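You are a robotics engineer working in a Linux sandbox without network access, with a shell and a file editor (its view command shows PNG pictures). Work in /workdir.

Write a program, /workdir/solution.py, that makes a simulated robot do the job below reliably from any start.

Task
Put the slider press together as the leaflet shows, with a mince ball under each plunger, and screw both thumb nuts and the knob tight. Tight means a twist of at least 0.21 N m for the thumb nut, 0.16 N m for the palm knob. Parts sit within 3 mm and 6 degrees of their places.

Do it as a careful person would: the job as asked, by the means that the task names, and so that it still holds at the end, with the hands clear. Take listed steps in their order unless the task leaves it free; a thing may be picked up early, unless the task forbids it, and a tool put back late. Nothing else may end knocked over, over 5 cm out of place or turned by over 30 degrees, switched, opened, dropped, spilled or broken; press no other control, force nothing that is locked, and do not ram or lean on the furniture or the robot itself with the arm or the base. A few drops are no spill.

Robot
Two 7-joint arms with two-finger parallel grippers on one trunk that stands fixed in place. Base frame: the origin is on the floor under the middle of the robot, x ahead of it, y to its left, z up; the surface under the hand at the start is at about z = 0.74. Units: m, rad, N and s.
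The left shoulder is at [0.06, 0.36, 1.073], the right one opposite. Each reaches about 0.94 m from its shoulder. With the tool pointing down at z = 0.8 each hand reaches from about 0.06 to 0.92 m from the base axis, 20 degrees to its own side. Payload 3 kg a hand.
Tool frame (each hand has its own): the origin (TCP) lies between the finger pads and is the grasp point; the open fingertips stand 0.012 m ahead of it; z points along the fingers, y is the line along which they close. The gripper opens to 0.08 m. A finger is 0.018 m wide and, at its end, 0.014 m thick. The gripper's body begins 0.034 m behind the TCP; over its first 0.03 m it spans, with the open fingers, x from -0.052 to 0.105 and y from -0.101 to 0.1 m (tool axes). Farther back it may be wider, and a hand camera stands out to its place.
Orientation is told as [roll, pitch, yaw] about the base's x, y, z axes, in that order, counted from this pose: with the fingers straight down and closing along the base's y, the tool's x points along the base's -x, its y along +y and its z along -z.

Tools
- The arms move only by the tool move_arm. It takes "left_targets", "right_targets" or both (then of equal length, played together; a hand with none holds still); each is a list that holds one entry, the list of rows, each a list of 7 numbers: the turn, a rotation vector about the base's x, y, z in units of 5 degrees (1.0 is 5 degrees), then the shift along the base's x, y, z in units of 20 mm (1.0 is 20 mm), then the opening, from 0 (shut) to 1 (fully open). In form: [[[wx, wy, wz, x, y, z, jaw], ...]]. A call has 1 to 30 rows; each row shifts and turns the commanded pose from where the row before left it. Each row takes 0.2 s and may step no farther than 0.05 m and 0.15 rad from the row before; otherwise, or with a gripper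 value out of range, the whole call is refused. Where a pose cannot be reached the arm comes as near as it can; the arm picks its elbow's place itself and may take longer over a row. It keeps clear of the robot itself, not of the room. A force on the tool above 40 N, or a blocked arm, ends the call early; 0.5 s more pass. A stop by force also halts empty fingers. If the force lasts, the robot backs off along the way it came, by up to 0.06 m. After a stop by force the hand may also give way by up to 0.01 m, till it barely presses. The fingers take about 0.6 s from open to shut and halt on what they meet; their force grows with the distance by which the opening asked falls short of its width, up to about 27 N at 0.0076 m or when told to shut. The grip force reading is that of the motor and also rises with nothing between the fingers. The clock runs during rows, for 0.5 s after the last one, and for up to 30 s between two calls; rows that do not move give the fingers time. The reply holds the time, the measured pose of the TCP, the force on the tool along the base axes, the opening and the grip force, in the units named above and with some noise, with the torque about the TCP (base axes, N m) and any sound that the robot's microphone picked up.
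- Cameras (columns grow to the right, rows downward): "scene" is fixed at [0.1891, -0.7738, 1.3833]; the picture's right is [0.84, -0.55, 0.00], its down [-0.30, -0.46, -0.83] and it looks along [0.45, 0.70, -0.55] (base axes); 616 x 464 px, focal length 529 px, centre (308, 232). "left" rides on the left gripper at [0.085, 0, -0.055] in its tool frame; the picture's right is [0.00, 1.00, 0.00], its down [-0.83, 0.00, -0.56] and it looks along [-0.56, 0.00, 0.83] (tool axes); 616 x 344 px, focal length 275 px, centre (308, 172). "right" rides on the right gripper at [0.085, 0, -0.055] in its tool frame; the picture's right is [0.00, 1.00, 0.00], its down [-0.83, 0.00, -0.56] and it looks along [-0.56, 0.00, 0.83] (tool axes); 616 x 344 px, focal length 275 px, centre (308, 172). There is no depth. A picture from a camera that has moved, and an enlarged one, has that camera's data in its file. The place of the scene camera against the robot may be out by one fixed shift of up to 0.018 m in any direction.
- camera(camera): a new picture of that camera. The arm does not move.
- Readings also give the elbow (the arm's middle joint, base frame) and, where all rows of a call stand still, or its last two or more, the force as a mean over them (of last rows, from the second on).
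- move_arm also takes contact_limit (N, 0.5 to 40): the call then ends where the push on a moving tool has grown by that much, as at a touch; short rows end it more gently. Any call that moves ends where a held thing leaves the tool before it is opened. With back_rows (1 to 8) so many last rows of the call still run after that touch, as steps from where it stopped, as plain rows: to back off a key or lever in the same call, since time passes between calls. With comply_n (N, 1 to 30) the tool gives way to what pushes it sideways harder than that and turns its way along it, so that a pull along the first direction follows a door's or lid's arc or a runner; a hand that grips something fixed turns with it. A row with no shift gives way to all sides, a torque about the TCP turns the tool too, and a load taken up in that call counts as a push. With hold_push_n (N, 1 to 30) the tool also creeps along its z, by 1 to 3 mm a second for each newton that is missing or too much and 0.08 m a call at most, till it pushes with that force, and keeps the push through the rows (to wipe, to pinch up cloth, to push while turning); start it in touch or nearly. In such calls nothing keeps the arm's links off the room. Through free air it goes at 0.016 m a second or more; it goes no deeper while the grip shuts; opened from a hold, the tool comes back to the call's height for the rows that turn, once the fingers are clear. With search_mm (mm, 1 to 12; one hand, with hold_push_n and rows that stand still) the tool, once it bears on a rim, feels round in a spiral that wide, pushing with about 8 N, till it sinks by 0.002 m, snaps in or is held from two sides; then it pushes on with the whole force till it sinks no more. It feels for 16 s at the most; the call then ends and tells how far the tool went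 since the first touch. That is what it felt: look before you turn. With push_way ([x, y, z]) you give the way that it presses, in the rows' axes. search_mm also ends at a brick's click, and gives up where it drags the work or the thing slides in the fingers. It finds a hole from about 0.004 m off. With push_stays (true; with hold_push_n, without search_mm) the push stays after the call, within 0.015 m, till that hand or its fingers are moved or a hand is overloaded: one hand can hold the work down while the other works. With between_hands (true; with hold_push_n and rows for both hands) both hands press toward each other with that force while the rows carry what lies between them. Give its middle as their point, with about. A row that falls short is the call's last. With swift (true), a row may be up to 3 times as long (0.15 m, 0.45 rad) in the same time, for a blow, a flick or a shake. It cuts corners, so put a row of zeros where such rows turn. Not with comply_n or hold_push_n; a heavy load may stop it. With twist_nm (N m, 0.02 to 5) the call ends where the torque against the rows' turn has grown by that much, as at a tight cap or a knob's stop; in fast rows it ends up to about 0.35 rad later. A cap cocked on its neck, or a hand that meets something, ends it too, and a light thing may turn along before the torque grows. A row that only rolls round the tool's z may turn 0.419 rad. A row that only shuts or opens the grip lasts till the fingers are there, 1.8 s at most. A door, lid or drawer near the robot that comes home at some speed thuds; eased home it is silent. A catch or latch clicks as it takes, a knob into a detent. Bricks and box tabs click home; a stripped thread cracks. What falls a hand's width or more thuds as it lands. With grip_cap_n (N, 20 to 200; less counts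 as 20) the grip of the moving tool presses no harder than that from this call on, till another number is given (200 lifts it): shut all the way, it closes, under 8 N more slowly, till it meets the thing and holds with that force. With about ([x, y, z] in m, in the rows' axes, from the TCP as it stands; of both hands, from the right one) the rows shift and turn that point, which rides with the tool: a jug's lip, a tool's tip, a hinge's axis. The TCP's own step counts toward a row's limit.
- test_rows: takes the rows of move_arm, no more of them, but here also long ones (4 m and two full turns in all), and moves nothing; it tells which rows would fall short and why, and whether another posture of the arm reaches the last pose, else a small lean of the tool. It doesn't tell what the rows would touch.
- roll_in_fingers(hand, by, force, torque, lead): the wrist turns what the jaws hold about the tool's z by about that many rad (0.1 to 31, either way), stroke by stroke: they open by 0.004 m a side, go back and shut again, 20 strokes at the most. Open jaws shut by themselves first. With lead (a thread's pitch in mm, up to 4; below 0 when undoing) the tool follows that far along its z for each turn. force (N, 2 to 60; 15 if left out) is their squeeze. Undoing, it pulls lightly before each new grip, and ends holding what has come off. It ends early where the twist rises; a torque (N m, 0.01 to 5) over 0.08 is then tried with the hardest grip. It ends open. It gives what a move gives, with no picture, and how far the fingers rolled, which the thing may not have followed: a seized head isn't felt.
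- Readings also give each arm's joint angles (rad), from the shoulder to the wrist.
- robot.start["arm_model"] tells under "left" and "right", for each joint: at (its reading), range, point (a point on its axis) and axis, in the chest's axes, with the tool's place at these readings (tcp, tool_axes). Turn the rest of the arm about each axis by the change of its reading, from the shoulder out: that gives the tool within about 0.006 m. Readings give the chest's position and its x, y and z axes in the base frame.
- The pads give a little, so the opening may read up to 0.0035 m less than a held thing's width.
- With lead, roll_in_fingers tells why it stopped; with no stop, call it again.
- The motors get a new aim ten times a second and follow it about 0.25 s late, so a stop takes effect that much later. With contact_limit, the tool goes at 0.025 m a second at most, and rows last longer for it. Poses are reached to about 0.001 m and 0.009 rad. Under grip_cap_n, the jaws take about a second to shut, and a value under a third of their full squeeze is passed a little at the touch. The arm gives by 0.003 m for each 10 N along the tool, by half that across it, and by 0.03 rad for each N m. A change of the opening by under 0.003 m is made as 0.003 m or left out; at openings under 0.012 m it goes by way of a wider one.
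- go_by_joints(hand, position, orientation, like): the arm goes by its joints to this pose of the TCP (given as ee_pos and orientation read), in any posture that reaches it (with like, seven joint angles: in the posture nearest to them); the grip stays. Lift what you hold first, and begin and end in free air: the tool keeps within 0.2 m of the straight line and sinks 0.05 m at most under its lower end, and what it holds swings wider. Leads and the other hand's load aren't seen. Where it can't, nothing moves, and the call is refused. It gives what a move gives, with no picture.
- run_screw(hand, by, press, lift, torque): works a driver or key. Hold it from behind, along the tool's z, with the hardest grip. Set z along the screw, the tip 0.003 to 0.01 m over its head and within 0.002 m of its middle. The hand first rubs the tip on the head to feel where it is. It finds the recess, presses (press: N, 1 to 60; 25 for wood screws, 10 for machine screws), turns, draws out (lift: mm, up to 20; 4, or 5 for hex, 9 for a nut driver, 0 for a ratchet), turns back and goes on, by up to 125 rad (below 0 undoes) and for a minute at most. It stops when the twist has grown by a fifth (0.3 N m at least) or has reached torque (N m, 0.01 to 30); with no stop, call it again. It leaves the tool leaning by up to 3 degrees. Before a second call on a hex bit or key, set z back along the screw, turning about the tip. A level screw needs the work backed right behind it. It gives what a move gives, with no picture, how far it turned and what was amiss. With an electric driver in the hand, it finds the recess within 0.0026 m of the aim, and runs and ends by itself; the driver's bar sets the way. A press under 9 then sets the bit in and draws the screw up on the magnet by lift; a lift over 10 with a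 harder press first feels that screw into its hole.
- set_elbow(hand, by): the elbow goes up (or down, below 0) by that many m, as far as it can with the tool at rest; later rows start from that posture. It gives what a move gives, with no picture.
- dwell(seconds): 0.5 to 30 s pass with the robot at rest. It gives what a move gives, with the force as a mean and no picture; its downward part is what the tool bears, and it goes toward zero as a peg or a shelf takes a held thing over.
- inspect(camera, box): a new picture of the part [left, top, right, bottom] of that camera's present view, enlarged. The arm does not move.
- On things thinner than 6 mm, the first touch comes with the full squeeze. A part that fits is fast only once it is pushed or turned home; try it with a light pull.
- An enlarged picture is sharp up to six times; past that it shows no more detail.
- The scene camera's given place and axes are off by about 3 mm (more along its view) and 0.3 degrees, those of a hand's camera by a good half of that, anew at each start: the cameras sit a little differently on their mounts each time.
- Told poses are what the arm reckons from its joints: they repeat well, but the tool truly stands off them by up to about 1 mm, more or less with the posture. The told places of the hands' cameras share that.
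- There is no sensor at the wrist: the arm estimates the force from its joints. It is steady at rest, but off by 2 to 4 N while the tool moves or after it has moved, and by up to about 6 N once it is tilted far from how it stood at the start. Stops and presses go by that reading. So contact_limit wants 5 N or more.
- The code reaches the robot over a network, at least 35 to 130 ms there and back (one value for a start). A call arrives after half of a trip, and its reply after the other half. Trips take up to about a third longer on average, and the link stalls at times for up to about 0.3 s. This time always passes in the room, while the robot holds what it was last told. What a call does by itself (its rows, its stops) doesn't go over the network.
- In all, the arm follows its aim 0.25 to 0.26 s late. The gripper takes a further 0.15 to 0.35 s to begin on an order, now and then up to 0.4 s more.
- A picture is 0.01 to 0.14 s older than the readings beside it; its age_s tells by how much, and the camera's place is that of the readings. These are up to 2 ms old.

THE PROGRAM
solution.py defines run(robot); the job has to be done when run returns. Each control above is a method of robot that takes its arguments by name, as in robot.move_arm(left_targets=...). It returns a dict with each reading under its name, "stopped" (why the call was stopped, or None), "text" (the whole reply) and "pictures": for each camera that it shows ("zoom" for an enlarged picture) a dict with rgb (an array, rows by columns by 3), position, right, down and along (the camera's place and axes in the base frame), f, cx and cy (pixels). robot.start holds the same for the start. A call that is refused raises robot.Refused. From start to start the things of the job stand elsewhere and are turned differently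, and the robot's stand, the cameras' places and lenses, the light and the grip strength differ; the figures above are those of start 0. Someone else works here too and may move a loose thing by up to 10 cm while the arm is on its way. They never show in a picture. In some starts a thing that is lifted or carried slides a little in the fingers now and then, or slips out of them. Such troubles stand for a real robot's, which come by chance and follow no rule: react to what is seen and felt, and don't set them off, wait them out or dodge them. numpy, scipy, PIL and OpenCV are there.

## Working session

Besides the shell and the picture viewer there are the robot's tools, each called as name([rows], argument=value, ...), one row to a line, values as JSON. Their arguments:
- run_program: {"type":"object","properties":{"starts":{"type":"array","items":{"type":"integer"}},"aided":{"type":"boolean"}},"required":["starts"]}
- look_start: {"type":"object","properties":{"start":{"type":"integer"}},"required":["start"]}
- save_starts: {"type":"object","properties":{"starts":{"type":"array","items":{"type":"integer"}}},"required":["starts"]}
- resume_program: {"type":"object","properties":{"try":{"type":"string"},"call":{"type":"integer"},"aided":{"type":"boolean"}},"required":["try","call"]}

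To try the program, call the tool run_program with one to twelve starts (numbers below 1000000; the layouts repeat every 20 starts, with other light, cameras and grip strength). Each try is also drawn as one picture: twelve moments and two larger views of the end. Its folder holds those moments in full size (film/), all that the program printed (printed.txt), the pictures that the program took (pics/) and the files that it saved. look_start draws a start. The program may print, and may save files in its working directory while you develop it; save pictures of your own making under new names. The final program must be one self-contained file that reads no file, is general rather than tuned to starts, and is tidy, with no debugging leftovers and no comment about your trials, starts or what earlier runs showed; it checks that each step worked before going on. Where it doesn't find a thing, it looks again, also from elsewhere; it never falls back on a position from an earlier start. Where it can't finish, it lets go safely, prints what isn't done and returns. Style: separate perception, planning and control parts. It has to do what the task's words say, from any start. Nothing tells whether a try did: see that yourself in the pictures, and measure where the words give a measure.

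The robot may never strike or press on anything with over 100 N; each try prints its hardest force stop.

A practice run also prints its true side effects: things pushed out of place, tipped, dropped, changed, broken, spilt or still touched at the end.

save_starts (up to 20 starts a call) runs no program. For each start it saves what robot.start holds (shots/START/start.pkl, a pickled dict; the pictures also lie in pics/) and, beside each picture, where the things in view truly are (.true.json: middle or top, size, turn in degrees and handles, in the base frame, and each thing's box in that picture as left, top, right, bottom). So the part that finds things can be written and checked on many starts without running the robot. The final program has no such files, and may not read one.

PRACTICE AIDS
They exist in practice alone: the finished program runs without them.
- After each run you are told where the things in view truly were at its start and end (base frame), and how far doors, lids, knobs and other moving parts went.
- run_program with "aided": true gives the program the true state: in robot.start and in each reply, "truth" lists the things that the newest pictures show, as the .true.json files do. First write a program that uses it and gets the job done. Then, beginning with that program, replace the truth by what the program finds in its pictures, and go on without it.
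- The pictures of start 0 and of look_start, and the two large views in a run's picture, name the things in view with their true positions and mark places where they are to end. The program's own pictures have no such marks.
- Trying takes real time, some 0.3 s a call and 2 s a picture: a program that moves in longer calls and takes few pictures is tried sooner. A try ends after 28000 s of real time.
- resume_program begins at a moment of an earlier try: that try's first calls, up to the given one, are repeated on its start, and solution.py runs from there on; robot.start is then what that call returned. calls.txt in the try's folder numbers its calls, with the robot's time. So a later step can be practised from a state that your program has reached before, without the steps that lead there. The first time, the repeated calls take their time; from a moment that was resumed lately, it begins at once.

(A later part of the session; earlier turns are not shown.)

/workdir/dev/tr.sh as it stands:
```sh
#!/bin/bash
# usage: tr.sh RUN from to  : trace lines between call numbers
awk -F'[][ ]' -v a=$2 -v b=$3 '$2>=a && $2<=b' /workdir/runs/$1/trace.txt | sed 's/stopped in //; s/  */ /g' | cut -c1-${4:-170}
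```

```bash
cd /workdir && dev/tr.sh 026_start12 335 372 190; echo ....; dev/tr.sh 026_start12 425 446 190; echo ....; dev/tr.sh 026_start12 575 600 190; echo ...; dev/tr.sh 026_start12 640 657 190
```

```text
[335 480] fit#55 part ring sup0.76 n476 d [-0.6 0.2 1.3] rot [0. 0. 0.]
[337 483] move l [652. 309.9 56.5] F [-0.8 0.6 1.6] Tz0.14 gap74.1 gf0 
[337 483] feel short0.6 drift [ 0.1 0. -28.1]
[338 483] fit#56 part ring sup0.56 n829 d [ 0.2 0. -1.1] rot [0. 0. 0.]
[339 485] move l [651.9 309.6 56.6] F [-0.6 0.9 0.8] Tz0.13 gap60.1 gf41 
[340 485] fit#57 held ring sup0.76 n238 d [-0.4 1.1 -0.4] rot [-0.1 -0. -0. ]
[340 485] fit#58 held ring sup0.76 n238 d [-0. 0. -0.] rot [-0. -0. 0.]
[341 487] move l [651.8 311. 76.3] F [-0.2 0.4 -2. ] Tz-0.08 gap60.1 gf41 
[341 487] INSERT ring 0.08
[346 492] fit#59 mark sup0.70 n405 d [ 0.4 -0.6 0.2] rot [-0. -0. 0.1]
[347 492] fit#60 held ring sup0.67 n238 d [-0. -0. -0.] rot [ 0. -0. -0.]
[350 497] lineup 3 [ 0.1 -0.4 3.8] [ 0.2 -0.1 0.2] yaw-52
[351 498] move l [ 566.5 -137.5 74.9] F [-1. 0.3 1.6] Tz0.04 gap60.1 gf41 
[351 498] feel short0.4 drift [ 0.4 0. -19.4]
[352 499] move l [ 566.4 -137.6 74.9] F [-0.9 0.6 1.3] Tz0.07 gap68.0 gf0 
[354 500] fit#61 part ring sup0.70 n476 d [-0.5 0.3 -0.1] rot [-0. -0.3 -0. ]
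[354 500] SEATED ring true-[ 1.2 -2.2 0.8] tilt0
[354 500] TAKE ball right [ 685.2 -114. 740. ] yaw142 lean0 tilt0
[355 503] SWING 3
[356 504] go_b l [ 566.9 -136.5 117.9] F [-0.5 1.1 -0.1] Tz-0.01 gap68.0 gf0 
[357 505] go_b l [ 566.8 -136.7 117.8] F [0.4 0.3 0.7] Tz-0.01 gap68.0 gf0 
[358 506] go_b l [ 567.4 -136. 118.2] F [-0.7 -0.6 1. ] Tz0.00 gap68.0 gf0 
[362 517] fit#62 part ball sup0.66 n168 d [-0.6 0.8 -0. ] rot [0. 0. 0.]
[364 521] move r [ 682.5 -115.8 27.4] F [0.4 0.1 2.1] Tz0.13 gap55.0 gf0 
[364 521] feel short-0.2 drift [ -0. -0. -34.2]
[365 521] fit#63 part ball sup0.64 n274 d [ 0. -0.1 -0.1] rot [0. 0. 0.]
[367 523] lineup 2 [-1. -0.6 0.4] [ 0.1 -0.1 0.3] yaw142
[369 526] move r [ 683.4 -115.4 27.7] F [-0.7 0.7 1.8] Tz0.12 gap44.4 gf0 
[370 528] MISHAP the fingers did not close on the mince ball
[371 529] move r [ 683.4 -115.4 27.7] F [-0.8 0.7 1.8] Tz0.12 gap44.4 gf0 
....
[425 607] fit#68 held ball sup0.52 n90 d [-0.1 0. -0.1] rot [ 0. 0. -0.]
[430 612] lineup 5 [ 0.3 0.4 -0.6] [-0. -0.2 -0. ] yaw30
[431 613] move r [565.1 -55.5 98.4] F [1.5 0.7 0.3] Tz0.14 gap36.7 gf30 
[431 613] feel short-0.3 drift [ 0. 0.2 -15.8]
[432 615] move r [565. -55.9 98.3] F [1.3 0.2 0.7] Tz0.09 gap44.7 gf0 
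[434 616] SEATED ball true-[-0.3 -1.5 -0.3] tilt0
[434 616] TAKE ball right [ 682.1 -113.1 739.4] yaw142 lean0 tilt0
[437 622] fit#69 part ball sup0.62 n174 d [ 2.1 1.1 -0. ] rot [0. 0. 0.]
[439 625] move r [ 683.8 -115.4 26.5] F [ 0.2 -0.3 2. ] Tz0.14 gap54.7 gf0 
[439 625] feel short-0.5 drift [ 0.5 -0.2 -34.8]
[440 625] fit#70 part ball sup0.61 n279 d [-0. 0. -0.] rot [0. 0. 0.]
[442 629] move r [ 683.8 -115.4 26.6] F [ 0.4 -0.2 1.9] Tz0.14 gap43.8 gf0 
[444 632] move r [ 683.8 -115.4 26.6] F [ 0.4 -0.2 1.9] Tz0.14 gap43.3 gf0 
[445 633] move r [ 683.8 -115.4 26.6] F [ 0.4 -0.3 1.9] Tz0.14 gap35.8 gf32 row 4 (right hand): the held thing left the tool
[445 633] MISHAP the fingers did not close on the mince ball
[446 634] move r [ 683.8 -115.4 26.6] F [ 0.3 -0.2 1.9] Tz0.14 gap44.0 gf0 
....
[575 833] best sup0.46 n486 tilt0
[575 833] best sup0.46 n487 tilt0
[575 833] STUDIED (array([ 682.3, -112.4, 759.7]), 0, 'true-[ 1.7 -2.6 0.3] tilt0')
[575 833] TAKE ball right [ 682.3 -112.4 739.2] yaw142 lean0 tilt0
[576 835] SWING 3
[577 837] go_b l [694.1 -96.5 123.1] F [-1.6 0.9 0.4] Tz-0.03 gap79.9 gf0 
[578 838] go_b l [694.3 -95.9 122.1] F [-0.4 1. 0.8] Tz-0.04 gap79.9 gf0 
[579 839] go_b l [694.3 -96. 123.2] F [-1.1 1.6 0.6] Tz-0.14 gap79.9 gf0 
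[583 849] fit#75 part ball sup0.50 n165 d [2. 1. 0.] rot [0. 0. 0.]
[585 854] move r [ 683.1 -113.6 25.7] F [-0.6 1. 1.3] Tz0.10 gap54.6 gf0 
[585 854] feel short-0.9 drift [ -0.2 0.8 -36.4]
[586 854] fit#76 part ball sup0.52 n275 d [-0. 0. -0.] rot [0. 0. 0.]
[588 857] move r [ 683.1 -113.5 25.9] F [0.2 1.6 0.9] Tz0.03 gap43.5 gf0 
[590 861] move r [ 683.1 -113.5 25.9] F [0.3 1.6 0.9] Tz0.03 gap42.8 gf0 
[592 864] move r [ 683.1 -113.6 25.9] F [0.3 1.6 0.9] Tz0.03 gap41.3 gf0 
[594 865] fit#77 held ball sup0.70 n73 d [-0.4 0. -0.6] rot [ 0. -0. -0.]
[595 867] move r [ 683.3 -112.4 47.3] F [ 0.9 0.7 -0.6] Tz-0.15 gap37.7 gf6 
[595 867] INSERT ball -0.08
...
[642 919] lineup 5 [0.2 0.8 0.2] [-0.1 0. -0.2] yaw60
[643 921] move r [ 566.7 -140.4 98.3] F [ 1.5 -0.4 1.2] Tz0.16 gap39.5 gf6 
[643 921] feel short-0.2 drift [ 0.1 -0.7 -20.7]
[644 922] move r [ 566.7 -140.2 98.4] F [ 1.7 -0.3 1.2] Tz0.19 gap47.5 gf0 
[646 923] SEATED ball true-[ 1.7 1.2 -0.5] tilt0
[646 923] TAKE plunger left [405.6 175.5 740. ] yaw-30 lean0 tilt0
[650 931] fit#87 part plunger sup0.68 n441 d [-0. -0.2 0.1] rot [0. 0. 0.]
[652 934] move l [406.1 172.9 34.4] F [ 1.3 -0.1 2.5] Tz0.13 gap31.5 gf0 
[652 934] feel short0.3 drift [ 0.2 0.2 -26.2]
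[653 934] fit#88 part plunger sup0.69 n794 d [-0.2 -0. 0.4] rot [0. 0. 0.]
[654 936] move l [406.1 172.9 34.5] F [ 1.4 -0.3 2.4] Tz0.14 gap18.1 gf41 
[655 936] fit#89 held plunger sup0.66 n244 d [ 0. -0.5 0. ] rot [-0. -0. 0.]
[655 936] fit#90 held plunger sup0.66 n244 d [ 0. -0. 0.] rot [ 0. -0. 0.]
[656 938] move l [405.3 173.1 54.5] F [-0.8 0.7 0.2] Tz-0.09 gap0.0 gf32 row 4 (left hand): the held thing left the tool
[656 938] MISHAP the plunger did not come up with the hand
[657 939] move l [405.4 173.1 54.4] F [-0.8 0.8 0. ] Tz-0.09 gap8.0 gf0 
```

```bash
cd /workdir && for d in runs/02[0146]_start*; do echo -n "$(basename $d) max$(grep -o 'gf[0-9]*' $d/trace.txt | tr -d gf | sort -n | tail -1): "; awk '/TAKE ball/{on=1;printf "| "} /TAKE [^b]|TAKE b[^a]/{on=0} on&&/ move /{ if (match($0,/gap[0-9.]+ gf[0-9]+/)) {s=substr($0,RSTART+3,RLENGTH-3); sub(/ gf/,"/",s); if (s !~ /\/0$/) printf "%s%s ", s, ($0 ~ /left the tool/ ? "L" : "")}}' $d/trace.txt; echo; done | cut -c1-220; grep -n "BALL" src/30_parts.py | head; ls dev/e*.py | xargs grep -l grip_cap
```

```text
020_start0 max: 
020_start1 max: 
020_start2 max: 
020_start3 max: 
021_start10 max0: 
021_start11 max45: 
021_start16 max27: 
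021_start17 max44: | 38.8/8 38.8/8 | 38.8/7 38.8/8 | 38.9/6 38.9/6 
021_start18 max36: | 37.2/27 37.2/27 | 40.1/3 39.0/2L 39.0/6 39.0/6 | 37.4/27 37.4/27 
021_start19 max42: | 38.9/6 38.9/6 | 36.5/26L | 39.6/1 38.6/4 38.9/5 | 38.9/6 38.9/7 
021_start4 max36: | 36.9/25 | 38.7/6 38.7/6 | 39.1/6 39.1/5 | 40.0/3 39.1/13 39.1/3L 39.8/4 | 37.3/27 37.3/27 
021_start5 max30: | 40.1/2 39.6/5 39.6/4 | 40.3/2 39.7/4 39.7/4 | 39.0/6 39.0/5 
021_start6 max0: 
021_start7 max0: 
021_start8 max24: | 38.0/19L 38.0/19 | 39.4/14 38.0/19L 38.0/19 | 38.2/19 37.6/18 | 40.3/2 39.8/6 39.4/6 
021_start9 max45: | 39.8/2 38.7/8 38.7/8 | 39.1/7L 39.1/7 | 40.0/4 40.0/4 
024_start1 max34: | 39.3/6 39.3/6 | 38.6/3L 39.1/6 39.1/6 | 39.1/5 39.1/4 
024_start2 max36: | 39.4/6 39.4/6 | 39.4/6 39.4/6 | 39.4/6 39.4/6 
024_start3 max24: | 37.6/19L 37.6/19 37.6/18 | 39.3/4 39.3/4 | 38.0/18L 38.0/18 38.0/17 
024_start7 max24: | 39.3/4 39.3/4 | 39.4/4 39.4/4 | 38.1/18 38.1/18 
026_start0 max28: | 39.7/5 39.7/5 | 39.0/4 39.0/4 | 39.4/17L 37.4/23 37.4/23 
026_start12 max42: | | 36.7/31L 36.7/31 36.7/30 | 35.8/32L | 35.7/32L | 35.6/32L | 37.7/6 37.7/6 | 39.5/6 39.5/6 
026_start13 max34: | 37.2/26L 37.2/26 37.2/26 | 39.6/6 39.6/6 | 36.9/24L 36.9/25 36.9/25 
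026_start6 max40: | 36.9/30L 36.7/30 36.7/31 | 37.0/30L 37.0/31 37.0/31 | 37.1/30L 37.1/29 37.1/30 
82:BALL = part("mince ball", "warm", width=41, hold=27, waist=20.5, shape=Lathe(
100:PARTS = {DISC: 3, RING: 3, BALL: 3, PLUNGER: 3, SPRING: 2, BAR: 1, BUSH: 2, NUT: 2, KNOB: 1}
dev/e10.pygrep: runs/020_start0/trace.txt: No such file or directory
awk: fatal: cannot open file `runs/020_start0/trace.txt' for reading: No such file or directory
grep: runs/020_start1/trace.txt: No such file or directory
awk: fatal: cannot open file `runs/020_start1/trace.txt' for reading: No such file or directory
grep: runs/020_start2/trace.txt: No such file or directory
awk: fatal: cannot open file `runs/020_start2/trace.txt' for reading: No such file or directory
grep: runs/020_start3/trace.txt: No such file or directory
awk: fatal: cannot open file `runs/020_start3/trace.txt' for reading: No such file or directory
```

```bash
cd /workdir && cat dev/e10.py; sed -n 364,372p runs/026_start12/calls.txt; cat > dev/e14.py <<'E'
import numpy as np
def run(robot):
    H='right'
    def go(w,rows=1,**k):
        r=robot.move_arm(**{H+'_targets':[[[0,0,0,0,0,0,w/80]]*rows]},**k)
        t=r['clock']; out='%.1fx%d%s>%.1f/%.0f%s(%.1fs)'%(w,rows,'c' if k.get('grip_cap_n',200)<200 else '',r[H+'_finger_gap']*1e3,r[H+'_grasp_force'],'L' if r['stopped'] else '',t-go.t); go.t=t
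        return out
    def dw():
        r=robot.dwell(seconds=1); go.t=r['clock']; return 'dw>%.1f/%.0f'%(r[H+'_finger_gap']*1e3,r[H+'_grasp_force'])
    go.t=robot.start['clock']
    for cap in (200,20):
      for rows in (1,4):
        for w in (41,40.5,40,39.7,39.4,39):
            print(go(50,grip_cap_n=cap),go(w,rows,grip_cap_n=cap),dw())
    print(go(50,grip_cap_n=20),go(0,grip_cap_n=20),dw(),dw())
    print(go(50,grip_cap_n=20),go(0,6,grip_cap_n=20),dw(),dw())
    print(go(55))
E
cp dev/e14.py solution.py
```

```text
def run(robot):
    x=X(robot)
    b=min(x.truth('mince ball'),key=lambda b:abs(b['centre'][0]-.5)+abs(b['centre'][1]+.35))
    c=np.array(b['centre']); h='right'; R=down(0)
    x.go(h,[x.pose(h)[0][0],x.pose(h)[0][1],1.0]); x.go(h,[c[0],c[1],1.0],R,jaw=0.055/0.08)
    x.go(h,c+[0,0,0.04],R); x.go(h,c+[0,0,0.007],R,step=0.01)
    def one(w,**k): x.rows(h,[[0]*6+[w/80]],**k)
    def rd(): return '%.1f/%.0f'%(x.st[h+'_finger_gap']*1000,x.st[h+'_grasp_force'])+('!' if x.st['stopped'] else '')
    def ramp(ws): x.rows(h,[[0,0,0,0,0,0.0005*(-1)**i,w/80] for i,w in enumerate(ws)])
    S={'39.5':lambda:one(39.5),'38':lambda:one(38),'44,39':lambda:(one(44),one(39)),'ramp38.5':lambda:ramp(list(np.linspace(53,38.5,12))+[38.5]*2),
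       'mv38.5':lambda:ramp([38.5]*6),'cap38.5':lambda:one(38.5,grip_cap_n=20)}
    for name,f in S.items():
        out=[]
        for k in range(9):
            f(); a=rd(); x.st=robot.dwell(seconds=1.0); x.st.setdefault('stopped',None); out.append(a+'>'+rd()); one(55)
        print('R',name,' '.join(out))
    x.go(h,c+[0,0,0.05],R,step=0.01)
364 521.0 s move_arm
365 521.1 s inspect
366 522.0 s move_arm
367 522.8 s move_arm
368 524.8 s move_arm
369 526.1 s move_arm
370 527.7 s move_arm
371 529.2 s move_arm
372 535.0 s move_arm
```

resume_program(try="026_start12", call=367, aided=true)

```text
start 12: the program ran to its end; ended at 643 s after 81 calls; force stops 0; side effects: none; picture: runs/029_start12/film.png
truly, at the start (base frame, m): press base middle [0.565, -0.057, 0.817], turned -90.0 degrees; lifter disc middle [0.375, 0.309, 0.746], turned -63.0 degrees; mould ring middle [0.712, -0.025, 0.773], turned 63.0 degrees; mince ball middle [0.684, -0.115, 0.76], turned -119.0 degrees; plunger middle [0.529, 0.455, 0.761], turned 86.0 degrees; lifter disc middle [0.634, 0.195, 0.746], turned 134.0 degrees; mould ring middle [0.608, 0.307, 0.773], turned -166.0 degrees; mince ball middle [0.479, -0.395, 0.766], turned -114.0 degrees; plunger middle [0.407, 0.173, 0.761], turned -154.0 degrees; lifter disc middle [0.458, 0.369, 0.746], turned -80.0 degrees; mould ring middle [0.777, 0.454, 0.773], turned -44.0 degrees; mince ball middle [0.661, -0.47, 0.76], turned -125.0 degrees; plunger middle [0.475, 0.286, 0.761], turned -1.0 degrees; press bar middle [0.47, -0.05, 0.753], turned -90.0 degrees; press spring middle [0.746, -0.358, 0.789], turned 92.0 degrees; guide bush middle [0.378, -0.139, 0.75], turned 88.0 degrees
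truly, at the end (base frame, m): press base middle [0.565, -0.057, 0.817], turned -90.0 degrees; lifter disc middle [0.566, -0.137, 0.764], turned 168.0 degrees; mould ring middle [0.565, 0.023, 0.791], turned 48.0 degrees; mince ball middle [0.683, -0.116, 0.76], turned -117.0 degrees; plunger middle [0.529, 0.455, 0.761], turned 86.0 degrees; lifter disc middle [0.565, 0.024, 0.764], turned 105.0 degrees; mould ring middle [0.566, -0.137, 0.791], turned -76.0 degrees; plunger middle [0.407, 0.173, 0.761], turned -154.0 degrees; lifter disc middle [0.565, -0.056, 0.764], turned -109.0 degrees; mould ring middle [0.565, -0.056, 0.791], turned -88.0 degrees; plunger middle [0.475, 0.286, 0.761], turned -1.0 degrees; press bar middle [0.671, 0.188, 0.753], turned 0.0 degrees; press spring middle [0.746, -0.358, 0.789], turned 92.0 degrees; guide bush middle [0.378, -0.139, 0.75], turned 88.0 degrees; press spring middle [0.378, -0.327, 0.789], turned -96.0 degrees; guide bush middle [0.378, -0.011, 0.75], turned -58.0 degrees
50.0x1>50.0/0(1.2s) 41.0x1>41.0/0(1.0s) dw>41.0/0
50.0x1>50.0/0(1.2s) 40.5x1>40.3/1(1.1s) dw>40.3/2
50.0x1>50.3/0(1.2s) 40.0x1>40.3/0(5.6s) dw>40.3/0
50.0x1>50.3/0(1.2s) 39.7x1>39.8/2(1.0s) dw>39.8/2
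50.0x1>49.8/0(1.0s) 39.4x1>38.8/6(1.4s) dw>38.8/6
50.0x1>49.8/0(1.0s) 39.0x1>39.5/3(1.2s) dw>39.5/3
50.0x1>49.6/0(1.2s) 41.0x4>40.5/0(1.8s) dw>40.5/0
50.0x1>49.6/0(1.2s) 40.5x4>40.5/0(1.8s) dw>40.5/0
50.0x1>49.6/0(1.0s) 40.0x4>39.9/2(1.6s) dw>39.9/2
50.0x1>49.8/0(0.9s) 39.7x4>38.8/7(1.6s) dw>38.8/6
50.0x1>49.8/0(1.2s) 39.4x4>38.8/7(2.0s) dw>38.8/7
50.0x1>49.8/0(1.0s) 39.0x4>39.5/3(1.8s) dw>39.5/3
50.0x1c>50.5/0(1.1s) 41.0x1c>40.5/0(1.2s) dw>40.5/0
50.0x1c>50.5/0(1.0s) 40.5x1c>40.5/0(1.4s) dw>40.5/0
50.0x1c>50.5/0(1.1s) 40.0x1c>40.5/0(1.4s) dw>40.5/0
50.0x1c>50.5/0(1.2s) 39.7x1c>40.5/0(1.4s) dw>40.5/0
50.0x1c>50.4/0(1.0s) 39.4x1c>40.5/0(1.4s) dw>40.5/0
50.0x1c>50.4/0(1.0s) 39.0x1c>40.5/0(1.2s) dw>40.5/0
50.0x1c>49.6/0(1.2s) 41.0x4c>40.5/0(1.8s) dw>40.5/0
50.0x1c>49.6/0(1.2s) 40.5x4c>40.5/0(2.0s) dw>40.5/0
50.0x1c>49.6/0(1.0s) 40.0x4c>40.0/2(2.0s) dw>39.9/2
50.0x1c>50.0/0(1.2s) 39.7x4c>38.8/6(2.2s) dw>38.8/7
50.0x1c>49.8/0(1.2s) 39.4x4c>38.8/7(2.0s) dw>38.8/7
50.0x1c>49.8/0(0.9s) 39.0x4c>36.4/30(2.2s) dw>36.4/30
50.0x1c>50.4/0(1.0s) 0.0x1c>37.1/18(1.8s) dw>37.1/17 dw>37.1/17
50.0x1c>50.1/0(1.2s) 0.0x6c>37.1/17(2.4s) dw>37.1/18 dw>37.1/17
55.0x1>55.2/0(1.2s)
```

```bash
cd /workdir && grep -h '^R ' runs/*/printed.txt | cut -c1-260; grep -l '^R ' runs/*/printed.txt
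```

```text
R 39.5 39.6/0>39.6/0 39.6/0>39.6/0 39.6/0>39.6/0 39.6/0>39.6/0 39.6/0>39.6/0 39.6/0>39.6/0 39.6/0>39.6/0 39.6/0>39.6/0 39.6/0>39.6/0
R 38 38.4/4>38.4/4 38.4/4>38.4/3 36.0/32>38.4/1 37.2/6>37.2/7 37.2/6>37.2/6 38.4/1>38.4/1 37.2/6>37.2/6 38.4/1>38.4/1 37.2/6>37.2/6
R 44,39 39.1/0>39.1/0 39.1/0>39.1/0 39.1/0>39.1/0 39.1/0>39.1/0 39.1/0>39.1/0 39.1/0>39.1/0 39.1/0>39.1/0 39.1/0>39.1/0 39.1/0>39.1/0
R ramp38.5 38.4/1>38.4/1 38.4/1>38.4/0 39.6/0>39.6/0 38.6/0>38.6/0 38.6/0>38.6/0 38.4/1>38.4/1 38.4/1>38.4/0 38.6/0>38.6/0 39.6/0>39.6/0
R mv38.5 38.6/0>38.6/0 38.6/0>38.6/0 38.6/0>38.6/0 38.6/0>38.6/0 38.6/0>38.6/0 38.6/0>38.6/0 38.6/0>38.6/0 38.6/0>38.6/0 38.6/0>38.6/0
R cap38.5 39.6/0>39.6/0 39.6/0>39.6/0 39.8/0>39.8/0 39.8/0>39.8/0 39.8/0>39.8/0 39.8/0>39.8/0 39.8/0>39.8/0 38.4/0>38.4/1 40.6/0>38.2/2
R 39.5 40.0/0>40.0/0 40.0/0>40.0/0 40.0/0>40.0/0 40.0/0>40.0/0 40.0/0>40.0/0 40.0/0>40.0/0 40.0/0>40.0/0 40.0/0>40.0/0 40.0/0>40.0/0
R 38 38.0/0>38.0/0 38.0/0>38.0/0 38.0/0>38.0/0 38.0/0>38.0/0 38.0/0>38.0/0 38.0/0>38.0/0 38.0/0>38.0/0 38.0/0>38.0/0 38.0/0>38.0/0
R 44,39 39.1/0>39.1/0 39.1/0>39.1/0 39.1/0>39.1/0 39.1/0>39.1/0 39.1/0>39.1/0 39.1/0>39.1/0 39.1/0>39.1/0 39.1/0>39.1/0 39.1/0>39.1/0
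R ramp38.5 40.0/0>40.0/0 38.0/0>38.0/0 40.0/0>40.0/0 38.0/0>38.0/0 40.0/0>40.0/0 38.0/0>38.0/0 38.0/0>38.0/0 38.0/0>38.0/0 38.0/0>38.0/0
R mv38.5 38.0/0>38.0/0 38.0/0>38.0/0 38.0/0>38.0/0 38.0/0>38.0/0 38.0/0>38.0/0 38.0/0>38.0/0 38.0/0>38.0/0 38.0/0>38.0/0 38.0/0>38.0/0
R cap38.5 38.0/0>38.0/0 38.0/0>38.0/0 38.0/0>38.0/0 38.0/0>38.0/0 38.0/0>38.0/0 38.0/0>38.0/0 38.0/0>38.0/0 38.0/0>38.0/0 38.0/0>38.0/0
runs/022_start19/printed.txt
runs/022_start8/printed.txt
```

```bash
cd /workdir && dev/tr.sh 026_start12 735 748 250; echo ...; dev/tr.sh 026_start12 776 823 190; echo; dev/tr.sh 026_start0 1020 1028 300
```

```text
[735 1054] best sup0.61 n1359 tilt0
[735 1054] STUDIED (array([392.2, 184.3, 759.8]), 0, 'true-[ 0.8 -2.3 1.2] tilt0')
[735 1054] TAKE plunger left [528.2 457.2 740. ] yaw15 lean0 tilt0
[738 1071] fit#95 part plunger sup0.65 n441 d [ 0. -0.2 0.2] rot [0. 0. 0.]
[740 1074] move l [528.5 455.2 33.4] F [ 0. -0.1 2.7] Tz-0.02 gap32.3 gf0 
[740 1074] feel short-0.8 drift [ -0.2 0. -29.3]
[741 1074] fit#96 part plunger sup0.67 n789 d [-0.1 -0. 0.3] rot [0. 0. 0.]
[742 1075] move l [528.4 455.2 33.4] F [-0.2 -0.2 2.7] Tz-0.02 gap18.1 gf41 
[743 1075] fit#97 held plunger sup0.65 n234 d [-0.1 0.5 -0.1] rot [-0.1 -0. -0. ]
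[743 1075] fit#98 held plunger sup0.65 n234 d [-0. 0. -0.] rot [-0. -0. 0.]
[744 1077] move l [528.1 455.7 54.4] F [-1.3 0.2 0.2] Tz-0.18 gap18.1 gf42 
[744 1077] INSERT plunger 0.0
[746 1082] move l [552.7 92.5 205. ] F [-0.2 -0.4 0.3] Tz0.02 gap0.0 gf28 row 17 (left hand): the held thing left the tool heard: thud
[746 1082] MISHAP the left arm did not get where it was sent
[747 1083] move l [552.6 92.9 205.1] F [-0.1 0.1 0.3] Tz0.03 gap8.0 gf0 
...
[778 1124] best sup0.70 n1323 tilt88
[778 1124] STUDIED (array([519.9, 104.5, 766.9]), 88, 'true-[ 1.1 -2.5 0.1] tilt88')
[778 1124] TAKE plunger left [473.9 288. 740. ] yaw-7 lean0 tilt0
[781 1152] fit#99 part plunger sup0.66 n441 d [-0.1 -0.1 -0.2] rot [0. 0. 0.]
[783 1155] move l [476.4 286.1 34.2] F [-0.2 -0.7 1.5] Tz0.11 gap31.8 gf0 
[783 1155] feel short-0.3 drift [ 0.1 0.5 -27.1]
[784 1155] fit#100 part plunger sup0.65 n796 d [-0.3 -0.1 0.8] rot [0. 0. 0.]
[785 1156] move l [476.4 286.1 34.3] F [ 0. -0.5 1.4] Tz0.12 gap17.8 gf41 
[786 1156] fit#101 held plunger sup0.64 n240 d [0.1 0.6 0.1] rot [-0.1 -0. 0. ]
[786 1156] fit#102 held plunger sup0.64 n240 d [-0. 0. -0.] rot [-0.1 0. 0. ]
[787 1158] move l [476.8 287. 53.9] F [-1. 1.2 0.2] Tz-0.01 gap17.8 gf41 
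[787 1158] INSERT plunger 0.0
[792 1163] fit#103 mark sup0.76 n742 d [2.7 1.1 0.9] rot [0. 0. 0.]
[793 1163] fit#104 held plunger sup0.67 n241 d [-0. -0.2 -0. ] rot [ 0.3 0. -0. ]
[795 1165] lineup 2 [ 0.4 -0.3 6. ] [ 0.1 -0.1 0.2] yaw-37
[796 1167] move l [566. -56.7 106.1] F [0.1 0.2 1.8] Tz0.18 gap17.8 gf41 
[796 1167] feel short0.4 drift [ -0.4 0.2 -21.1]
[797 1168] move l [566. -56.5 105.9] F [-0.3 0.2 1.4] Tz0.20 gap25.8 gf0 
[799 1169] fit#105 part plunger sup0.71 n392 d [-0.1 0.2 -1.5] rot [ 0. -0.6 0. ]
[799 1169] SEATED plunger true-[ 0.8 -2.3 0.8] tilt0
[799 1169] TAKE plunger left [392. 184.7 739.3] yaw-30 lean0 tilt0
[802 1174] fit#106 part plunger sup0.67 n441 d [-0.1 -0.2 -0.4] rot [0. 0. 0.]
[804 1178] move l [394. 182.9 34.4] F [-1. 0.6 1.8] Tz0.14 gap31.8 gf0 
[804 1178] feel short-0.3 drift [ -0. -0. -27.4]
[805 1178] fit#107 part plunger sup0.67 n797 d [-0.1 -0.1 0.1] rot [0. 0. 0.]
[806 1179] move l [393.9 182.9 34.4] F [-0.7 0.5 2.1] Tz0.13 gap17.8 gf42 
[807 1179] fit#108 held plunger sup0.63 n243 d [-0.1 0.9 -0.2] rot [-0.1 0. 0. ]
[807 1179] fit#109 held plunger sup0.63 n243 d [ 0. -0. 0.] rot [-0. -0. 0.]
[808 1180] move l [394.7 183.4 54.4] F [-1.2 0.1 1.3] Tz-0.11 gap17.8 gf40 
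[808 1180] INSERT plunger -0.08
[813 1185] fit#110 mark sup0.81 n722 d [-1.3 -0.3 0.4] rot [0. 0. 0.]
[814 1185] fit#111 held plunger sup0.63 n242 d [-0. -0.1 -0. ] rot [ 0.3 0. -0. ]
[818 1189] lineup 4 [-0.3 -0.1 2.3] [-0.1 -0.3 -0.2] yaw-60
[819 1190] move l [565.4 22.2 105.3] F [0.3 0.3 3.2] Tz0.12 gap17.6 gf41 row 4 (left hand): TOUCH
[819 1190] feel short0.5 drift [ 0.3 0.2 -17.3]
[820 1192] move l [565.4 22.2 105.3] F [0.2 0.3 2.8] Tz0.12 gap25.8 gf0 
[822 1193] fit#112 part plunger sup0.69 n395 d [-0.2 0. -1.7] rot [-0.2 -0.4 0. ]
[822 1193] SEATED plunger true-[ 1. -2. 1.3] tilt0
[822 1193] MISHAP no hand can bring a plunger to its place

[1020 1550] STUDY nut [390. 90. 748.5]
[1021 1551] SWING 4
[1022 1552] go_b l [390.6 87.3 55.7] F [ 2.2 -2.1 -0.1] Tz0.03 gap38.7 gf0 
[1023 1552] go_b l [390.7 87.5 55.6] F [ 2.3 -1.8 -0.4] Tz0.05 gap38.7 gf0 
[1024 1553] go_b l [390.7 87.5 55.6] F [ 2.5 -2.1 -0.3] Tz0.04 gap38.7 gf0 
[1025 1554] go_b l [390.7 87.4 55.7] F [ 2.4 -2.2 -0.3] Tz0.05 gap38.7 gf0 
[1026 1557] move l [400.9 186.1 160.1] F [ 1. -1.5 -1.4] Tz-0.05 gap38.7 gf0 row 9 (left hand): the arm was blocked (forearm on something outside)
[1026 1557] MISHAP the left arm did not get where it was sent
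[1027 1558] SWING 6
[1028 1559] go_b l [400.6 185.6 160.3] F [ 1.9 -2. -0.3] Tz-0.03 gap38.7 gf0 
```

```bash
cd /workdir && cat src/62_choosing.py
```

```text
# ======================================================================================
# Planning: where the parts go, which hand takes which, and what has to be moved first
# ======================================================================================

@dataclass(eq=False)
class Place:
    """Where a part belongs on the base. The heights are those of the part's foot.

    It ends at foot, first meets its guide at mouth, and is lowered to stop, or till the TCP is
    at floor.
    """
    kind: Kind
    x: float
    foot: float
    mouth: float
    stop: float
    floor: float

    def pose(self, base, height=None, spin=0.0):
        return base @ upright(self.x, 0, self.foot if height is None else height, spin)

    def release_height(self, grip):
        return max(self.stop, self.floor - grip.inverse().p[2])

    def has_on_its_axis(self, base, thing):
        x, y, z = self.pose(base).local(thing.pose.p)
        return (thing.kind is self.kind and (thing.pose.tilt < 5 * DEG or self.kind is BALL)
                and np.hypot(x, y) < (10 if self.kind is BALL else 3.5) * MM and self.foot + z < self.mouth + 3 * MM)

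    def holds(self, base, thing):
        """Whether the thing sits in this place."""
        above = self.pose(base).local(thing.pose.p)[2]
        return self.has_on_its_axis(base, thing) and abs(above) < (8 if self.kind is BALL else 3) * MM


def leaflet_steps():
    """The leaflet's steps in their order, each with its places."""
    seats, posts = [k * SEAT_PITCH for k in (0, -1, 1)], [-POST_X, POST_X]
    steps = [(DISC, seats, 18, 21, 17, 0), (RING, seats, 18, 30, 17, 0), (BALL, seats, 30, 84, 0, 98.5),
             (PLUNGER, seats, 70.5, 84, 71.5, 0), (SPRING, posts, 18, 155, 18, 124),
             (BAR, [0], 116, 155, 116.5, 0), (BUSH, posts, 117.5, 155, 117.5, 143),
             (NUT, posts, 138.5, 155, 147, 0), (KNOB, [0], 129.5, 141.5, 135.5, 0)]
    return [[Place(kind, x, *(np.array(heights) * MM)) for x in xs] for kind, xs, *heights in steps]


TWISTED_IN = (BUSH, NUT, KNOB)  # these jam when they are pushed straight
THREADS = {NUT: (1.25, 0.32), KNOB: (1.25, 0.25)}  # pitch in mm, and the twist to stop at


def spins_of(kind):
    """The turns about its axis that make no difference to a part."""
    return np.arange(-180, 180, 7.5 if kind.round else 180) * DEG


def opening_to_take(width):
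    return min(width + 0.014, FULL_OPENING)


def opening_to_leave(width):
    return width + 0.008


def holds(thing):
    """Groups of the tool's poses on a thing, the plainest first, each with the thing's pose.

    Within a group the thing sits alike in the fingers.
    """
    kind, pose = thing.kind, thing.pose
    if thing.stands:
        for lean in np.array([0, -15, 15, -30, 30, 45]) * DEG:
            point = (kind.hold + 0.004 * abs(np.sin(lean))) * UP
            yield pose, [pose @ Pose(point, tool_axes(spin, lean)) for spin in spins_of(kind)]
        return
    floor = thing.cloud()[:, 2].min()
    for end in [pose, kind.reversed(pose)][:1 + kind.reversible]:
        towards = np.arctan2(end.axis[1], end.axis[0])
        for lean in np.array([0, 20, 35, 45, 50, 55, 60, -20, -25, -30, -35]) * DEG:
            pads = thing.middle if lean == 0 and kind.reversible else end.apply(kind.waist * UP)
            pads[2] = max(pads[2], floor + 0.0025 + 0.009 * (np.cos(lean) + abs(np.sin(lean))))
            yaws = (spins_of(kind) if end.tilt > 170 * DEG
                    else [towards, towards + np.pi][int(lean < 0):2 - int(lean > 0)])
            yield end, [Pose(pads, tool_axes(yaw, lean)) @ Pose(-0.003 * UP) for yaw in yaws]


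def tools_holding(load, pose):
    """The tool's poses that hold the load in this pose, whatever its spin, the fingers level."""
    spins = spins_of(load.kind)
    if load.kind.round and pose.tilt > 1 * DEG:
        level, closing = np.cross(UP, pose.axis) @ pose.R, load.grip.R[1]
        spins = np.arctan2(level[1], level[0]) - np.arctan2(closing[1], closing[0]) + np.array([0, np.pi])
    return [load.tool_for(pose @ upright(0, 0, 0, spin)) for spin in spins]


def release_tilts(load):
    """The tilts in which the hand can leave the load to rest, each with the tilt to let go at.

    In whole degrees. The table may stop the hand from turning the part all the way; it then tips
    over the rest of the way by itself.
    """
    kind, corners, best = load.kind, hand_corners(opening_to_leave(load.gap)), {}
    for tilt in range(0, 181 if kind.round and kind is not BALL else 1, 2):
        rest = kind.rests[tilt] if tilt else 0
        if abs(tilt - rest) >= abs(best.get(rest, rest + 40) - rest):
            continue
        tools = tools_holding(load, kind.laid((0, 0), tilt * DEG, 0, 0))[:2]
        if ((tilt == rest or np.ptp(kind.rests[max(tilt - 3, 0):tilt + 4]) == 0)
                and any(lean_of(tool) < MOST_LEAN and tool.apply(corners)[:, 2].min() > 1 * MM for tool in tools)):
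            best[rest] = tilt
            if tilt == 0:
                break
    return best


@dataclass
class Spot:
    """Where on the table a part is to rest, and in which tilt (in whole degrees)."""
    xy: np.ndarray
    yaw: float
    rest: int

    def holding(self, kind, tilt=None):
        return Thing(kind, kind.laid(self.xy, (self.rest if tilt is None else tilt) * DEG, self.yaw, TABLE_Z))


@dataclass
class Way:
    """How a hand takes a thing: the thing's pose, the tool's, and how good that is."""
    reach: Reach
    thing: Thing
    pose: Pose
    grasp: Pose
    width: float
    opening: float
    merit: float

    @cached_property
    def load(self):
        return Load(self.thing.kind, self.grasp.inverse() @ self.pose, self.width)

    @cached_property
    def releases(self):
        return release_tilts(self.load)


class Planner:
    GOOD = 0.007

    def __init__(self, scene, reaches):
        self.scene, self.reaches = scene, reaches
        self._ways, self._obstacles = {}, {}

    def supposing(self, **changes):
        return Planner(replace(self.scene, **changes), self.reaches)

    def obstacles(self, without=None):
        if without not in self._obstacles:
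            self._obstacles[without] = Obstacles(self.scene.without(without))
        return self._obstacles[without]

    def ways_to_take(self, thing):
        """Each hand's ways; for a thing that stands, from the plainest up to the first good one."""
        if thing not in self._ways:
            ways = self._ways[thing] = []
            width = thing.kind.width if thing.stands else thing.kind.girth
            for reach in self.reaches:
                for pose, tools in holds(thing):
                    for opening in (opening_to_take(width), width + 0.006):
                        grasp, merit = best_stance(reach, self.obstacles(thing), tools, opening)
                        merit = min(merit, opening - width - 0.003)
                        if merit > 0.0015:
                            ways.append(Way(reach, thing, pose, grasp, width, opening, merit))
                            break
                    if merit > self.GOOD and thing.stands:
                        break
        return self._ways[thing]

    def stance(self, reach, load, pose, without=None):
        """The best pose of the tool that holds the load in this pose, and its merit."""
        return best_stance(reach, self.obstacles(without), tools_holding(load, pose), opening_to_leave(load.gap))

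    def direct_way(self, thing, place):
        """The best way to take the thing straight to the place, or None."""
        best = None
        for way in self.ways_to_take(thing) if thing.stands else ():
            end = place.pose(self.scene.base, place.release_height(way.load.grip))
            tool, room = self.stance(way.reach, way.load, end, thing)
            if tool is not None and lean_of(tool) < (5 if place.kind in TWISTED_IN else 35) * DEG:
                across = sum(max(0, -way.reach.side * pose.p[1]) for pose in (way.grasp, tool))
                merit = min(way.merit, 0.010) + 2 * min(room, 0.005) - 0.01 * across - 0.012 * lean_of(tool)
                if best is None or merit > best.merit:
                    best = replace(way, merit=merit)
        return best

    def begun_fitting(self, places):
        """A nut or knob that stands on its thread already: a way to take it, and its place; or None."""
        for thing, place in product(self.scene.loose, places):
            if place.kind in THREADS and place.has_on_its_axis(self.scene.base, thing):
                for way in self.ways_to_take(thing):
                    if lean_of(way.grasp) < 8 * DEG:
                        return way, place
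        return None

    def next_fitting(self, places):
        """Shares the step's loose parts out among its places. Returns a way and its place."""
        things = [thing for thing in self.scene.loose if thing.kind is places[0].kind][:len(places)]
        ways = {(thing, place): self.direct_way(thing, place) for thing in things for place in places}
        pairs = max((list(zip(things, order)) for order in permutations(places, len(things))),
                    key=lambda pairs: sum(ways[pair].merit + 1 for pair in pairs if ways[pair]))
        for pair in sorted(pairs, key=lambda pair: places.index(pair[1])):
            if ways[pair]:
                return ways[pair], pair[1]
        return None

    def free_spots(self, thing, rest):
        """Spots on the open table for the thing in this tilt, spread from near to far."""
        grid = np.stack(np.meshgrid(np.arange(0.27, 0.8, 0.02), np.arange(-0.55, 0.5, 0.02)), -1).reshape(-1, 2)
        obstacles, used = self.obstacles(thing), [(9, 9)]
        for xy in grid[np.argsort(np.linalg.norm(grid - thing.middle[:2], axis=1))]:
            if np.linalg.norm(xy - used, axis=1).min() < 0.05 or len(obstacles.near(xy, 0.025)):
                continue
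            yaws = [0] if thing.kind.round else thing.pose.yaw / DEG + np.array([0, 30, -30, 60, -60, 90])
            for spot in (Spot(xy, yaw * DEG, rest) for yaw in (range(0, 360, 20) if rest else yaws)):
                there = spot.holding(thing.kind)
                if obstacles.load_clearance(there) > 0.018 and self.scene.room.is_open(there.cloud()[:, :2], 0.03).all():
                    used.append(xy)
                    yield spot

    def release(self, reach, load, spot, tilt, without=None):
        """The tool's pose in which to let go of the load at this tilt, to rest on the spot; or None."""
        yaws = np.arange(0, 360, 15) * DEG if tilt and not spot.rest else [spot.yaw]
        tools = [tool for yaw in yaws for tool in tools_holding(load, replace(spot, yaw=yaw).holding(load.kind, tilt).pose)]
        tool, merit = best_stance(reach, self.obstacles(without), tools, opening_to_leave(load.gap))
        return tool if merit > 0.002 else None

    def putting_down(self, reach, load, tool, wanted=None):
        """Where the hand can leave what it holds, on the wanted spot if it can: the spot and the tool's pose."""
        tilts, thing = release_tilts(load), load.carried(tool)
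        first = [wanted] if wanted and wanted.rest in tilts else []
        for spot in chain(first, *(self.free_spots(thing, rest) for rest in sorted(tilts))):
            if stance := self.release(reach, load, spot, tilts[spot.rest]):
                return spot, stance
        return None

    def parking(self, thing, serves):
        """A way to take the thing, and a spot for it that serves, as near upright as may be; or None.

        serves is asked with the planner and the thing as they would be then.
        """
        ways = sorted(self.ways_to_take(thing), key=lambda way: 0.012 * lean_of(way.grasp) - way.merit)
        releases = {release for way in ways for release in way.releases.items() if release[0] == 0 or not thing.stands}
        for rest, tilt in sorted(releases, key=lambda release: (release[0], abs(release[1] - release[0]))):
            able = [way for way in ways if way.releases.get(rest) == tilt]
            for spot in self.free_spots(thing, rest):
                way = next((way for way in able if self.release(way.reach, way.load, spot, tilt, thing)), None)
                there = spot.holding(thing.kind)
                if way and serves(self.supposing(loose=self.scene.without(thing).loose + [there]), there):
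                    return way, spot
        return None

    def making_way(self, things, serves, spots=()):
        """A parking move of one of the things that serves, else of what stands near it or the spots."""
        for thing in things:
            if move := self.parking(thing, serves):
                return move
        for thing in things:
            helps = serves if self.ways_to_take(thing) else Planner.ways_to_take
            for other in self.scene.without(thing).loose:
                near = np.linalg.norm(other.middle - [thing.middle, *spots], axis=1).min() < 0.2
                if near and helps(self.supposing(loose=self.scene.without(other).loose), thing):
                    if move := self.parking(other, lambda planner, _: helps(planner, thing)):
                        return move
        return None

    def can_raise(self, thing):
        """Whether one move can bring a thing that lies nearer to standing."""
        return any(rest < thing.pose.tilt / DEG - 45 for way in self.ways_to_take(thing) for rest in way.releases)

    def next_clearing(self):
        """Moves what has fallen on the press off it."""
        fallen = [thing for thing in self.scene.loose if self.scene.is_on_press(thing)]
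        return self.making_way(fallen, lambda planner, thing: thing.stands or planner.can_raise(thing))

    def next_detour(self, places):
        """Where no part can go straight to a place: moves the part, or what is in its way."""
        def goes_well(planner, thing):
            if not thing.stands:
                return planner.can_raise(thing)
            return any(way and way.merit > 0.005 for way in (planner.direct_way(thing, place) for place in places))

        things = [thing for thing in self.scene.loose if thing.kind is places[0].kind]
        return self.making_way(things, goes_well, [place.pose(self.scene.base).p for place in places])

    def next_rescue(self, steps):
        """Moves a part of a later step that the first of these steps would shut in."""
        def merit(steps_done, thing):
            built = self.scene.done + [place for step in steps_done for place in step]
            ways = self.supposing(loose=[thing], done=built).ways_to_take(thing)
            return max((way.merit - 0.012 * lean_of(way.grasp) for way in ways), default=-1)

        for index, step in enumerate(steps[1:], 1):
            things = [thing for thing in self.scene.loose
                      if thing.kind is step[0].kind and np.linalg.norm(thing.middle - self.scene.base.p) < 0.3
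                      and merit(steps[:1], thing) < min(0.004, merit([], thing) - 0.001)]
            if move := self.making_way(things, lambda _, thing: merit(steps[:index], thing) > self.GOOD):
                return move
        return None
```

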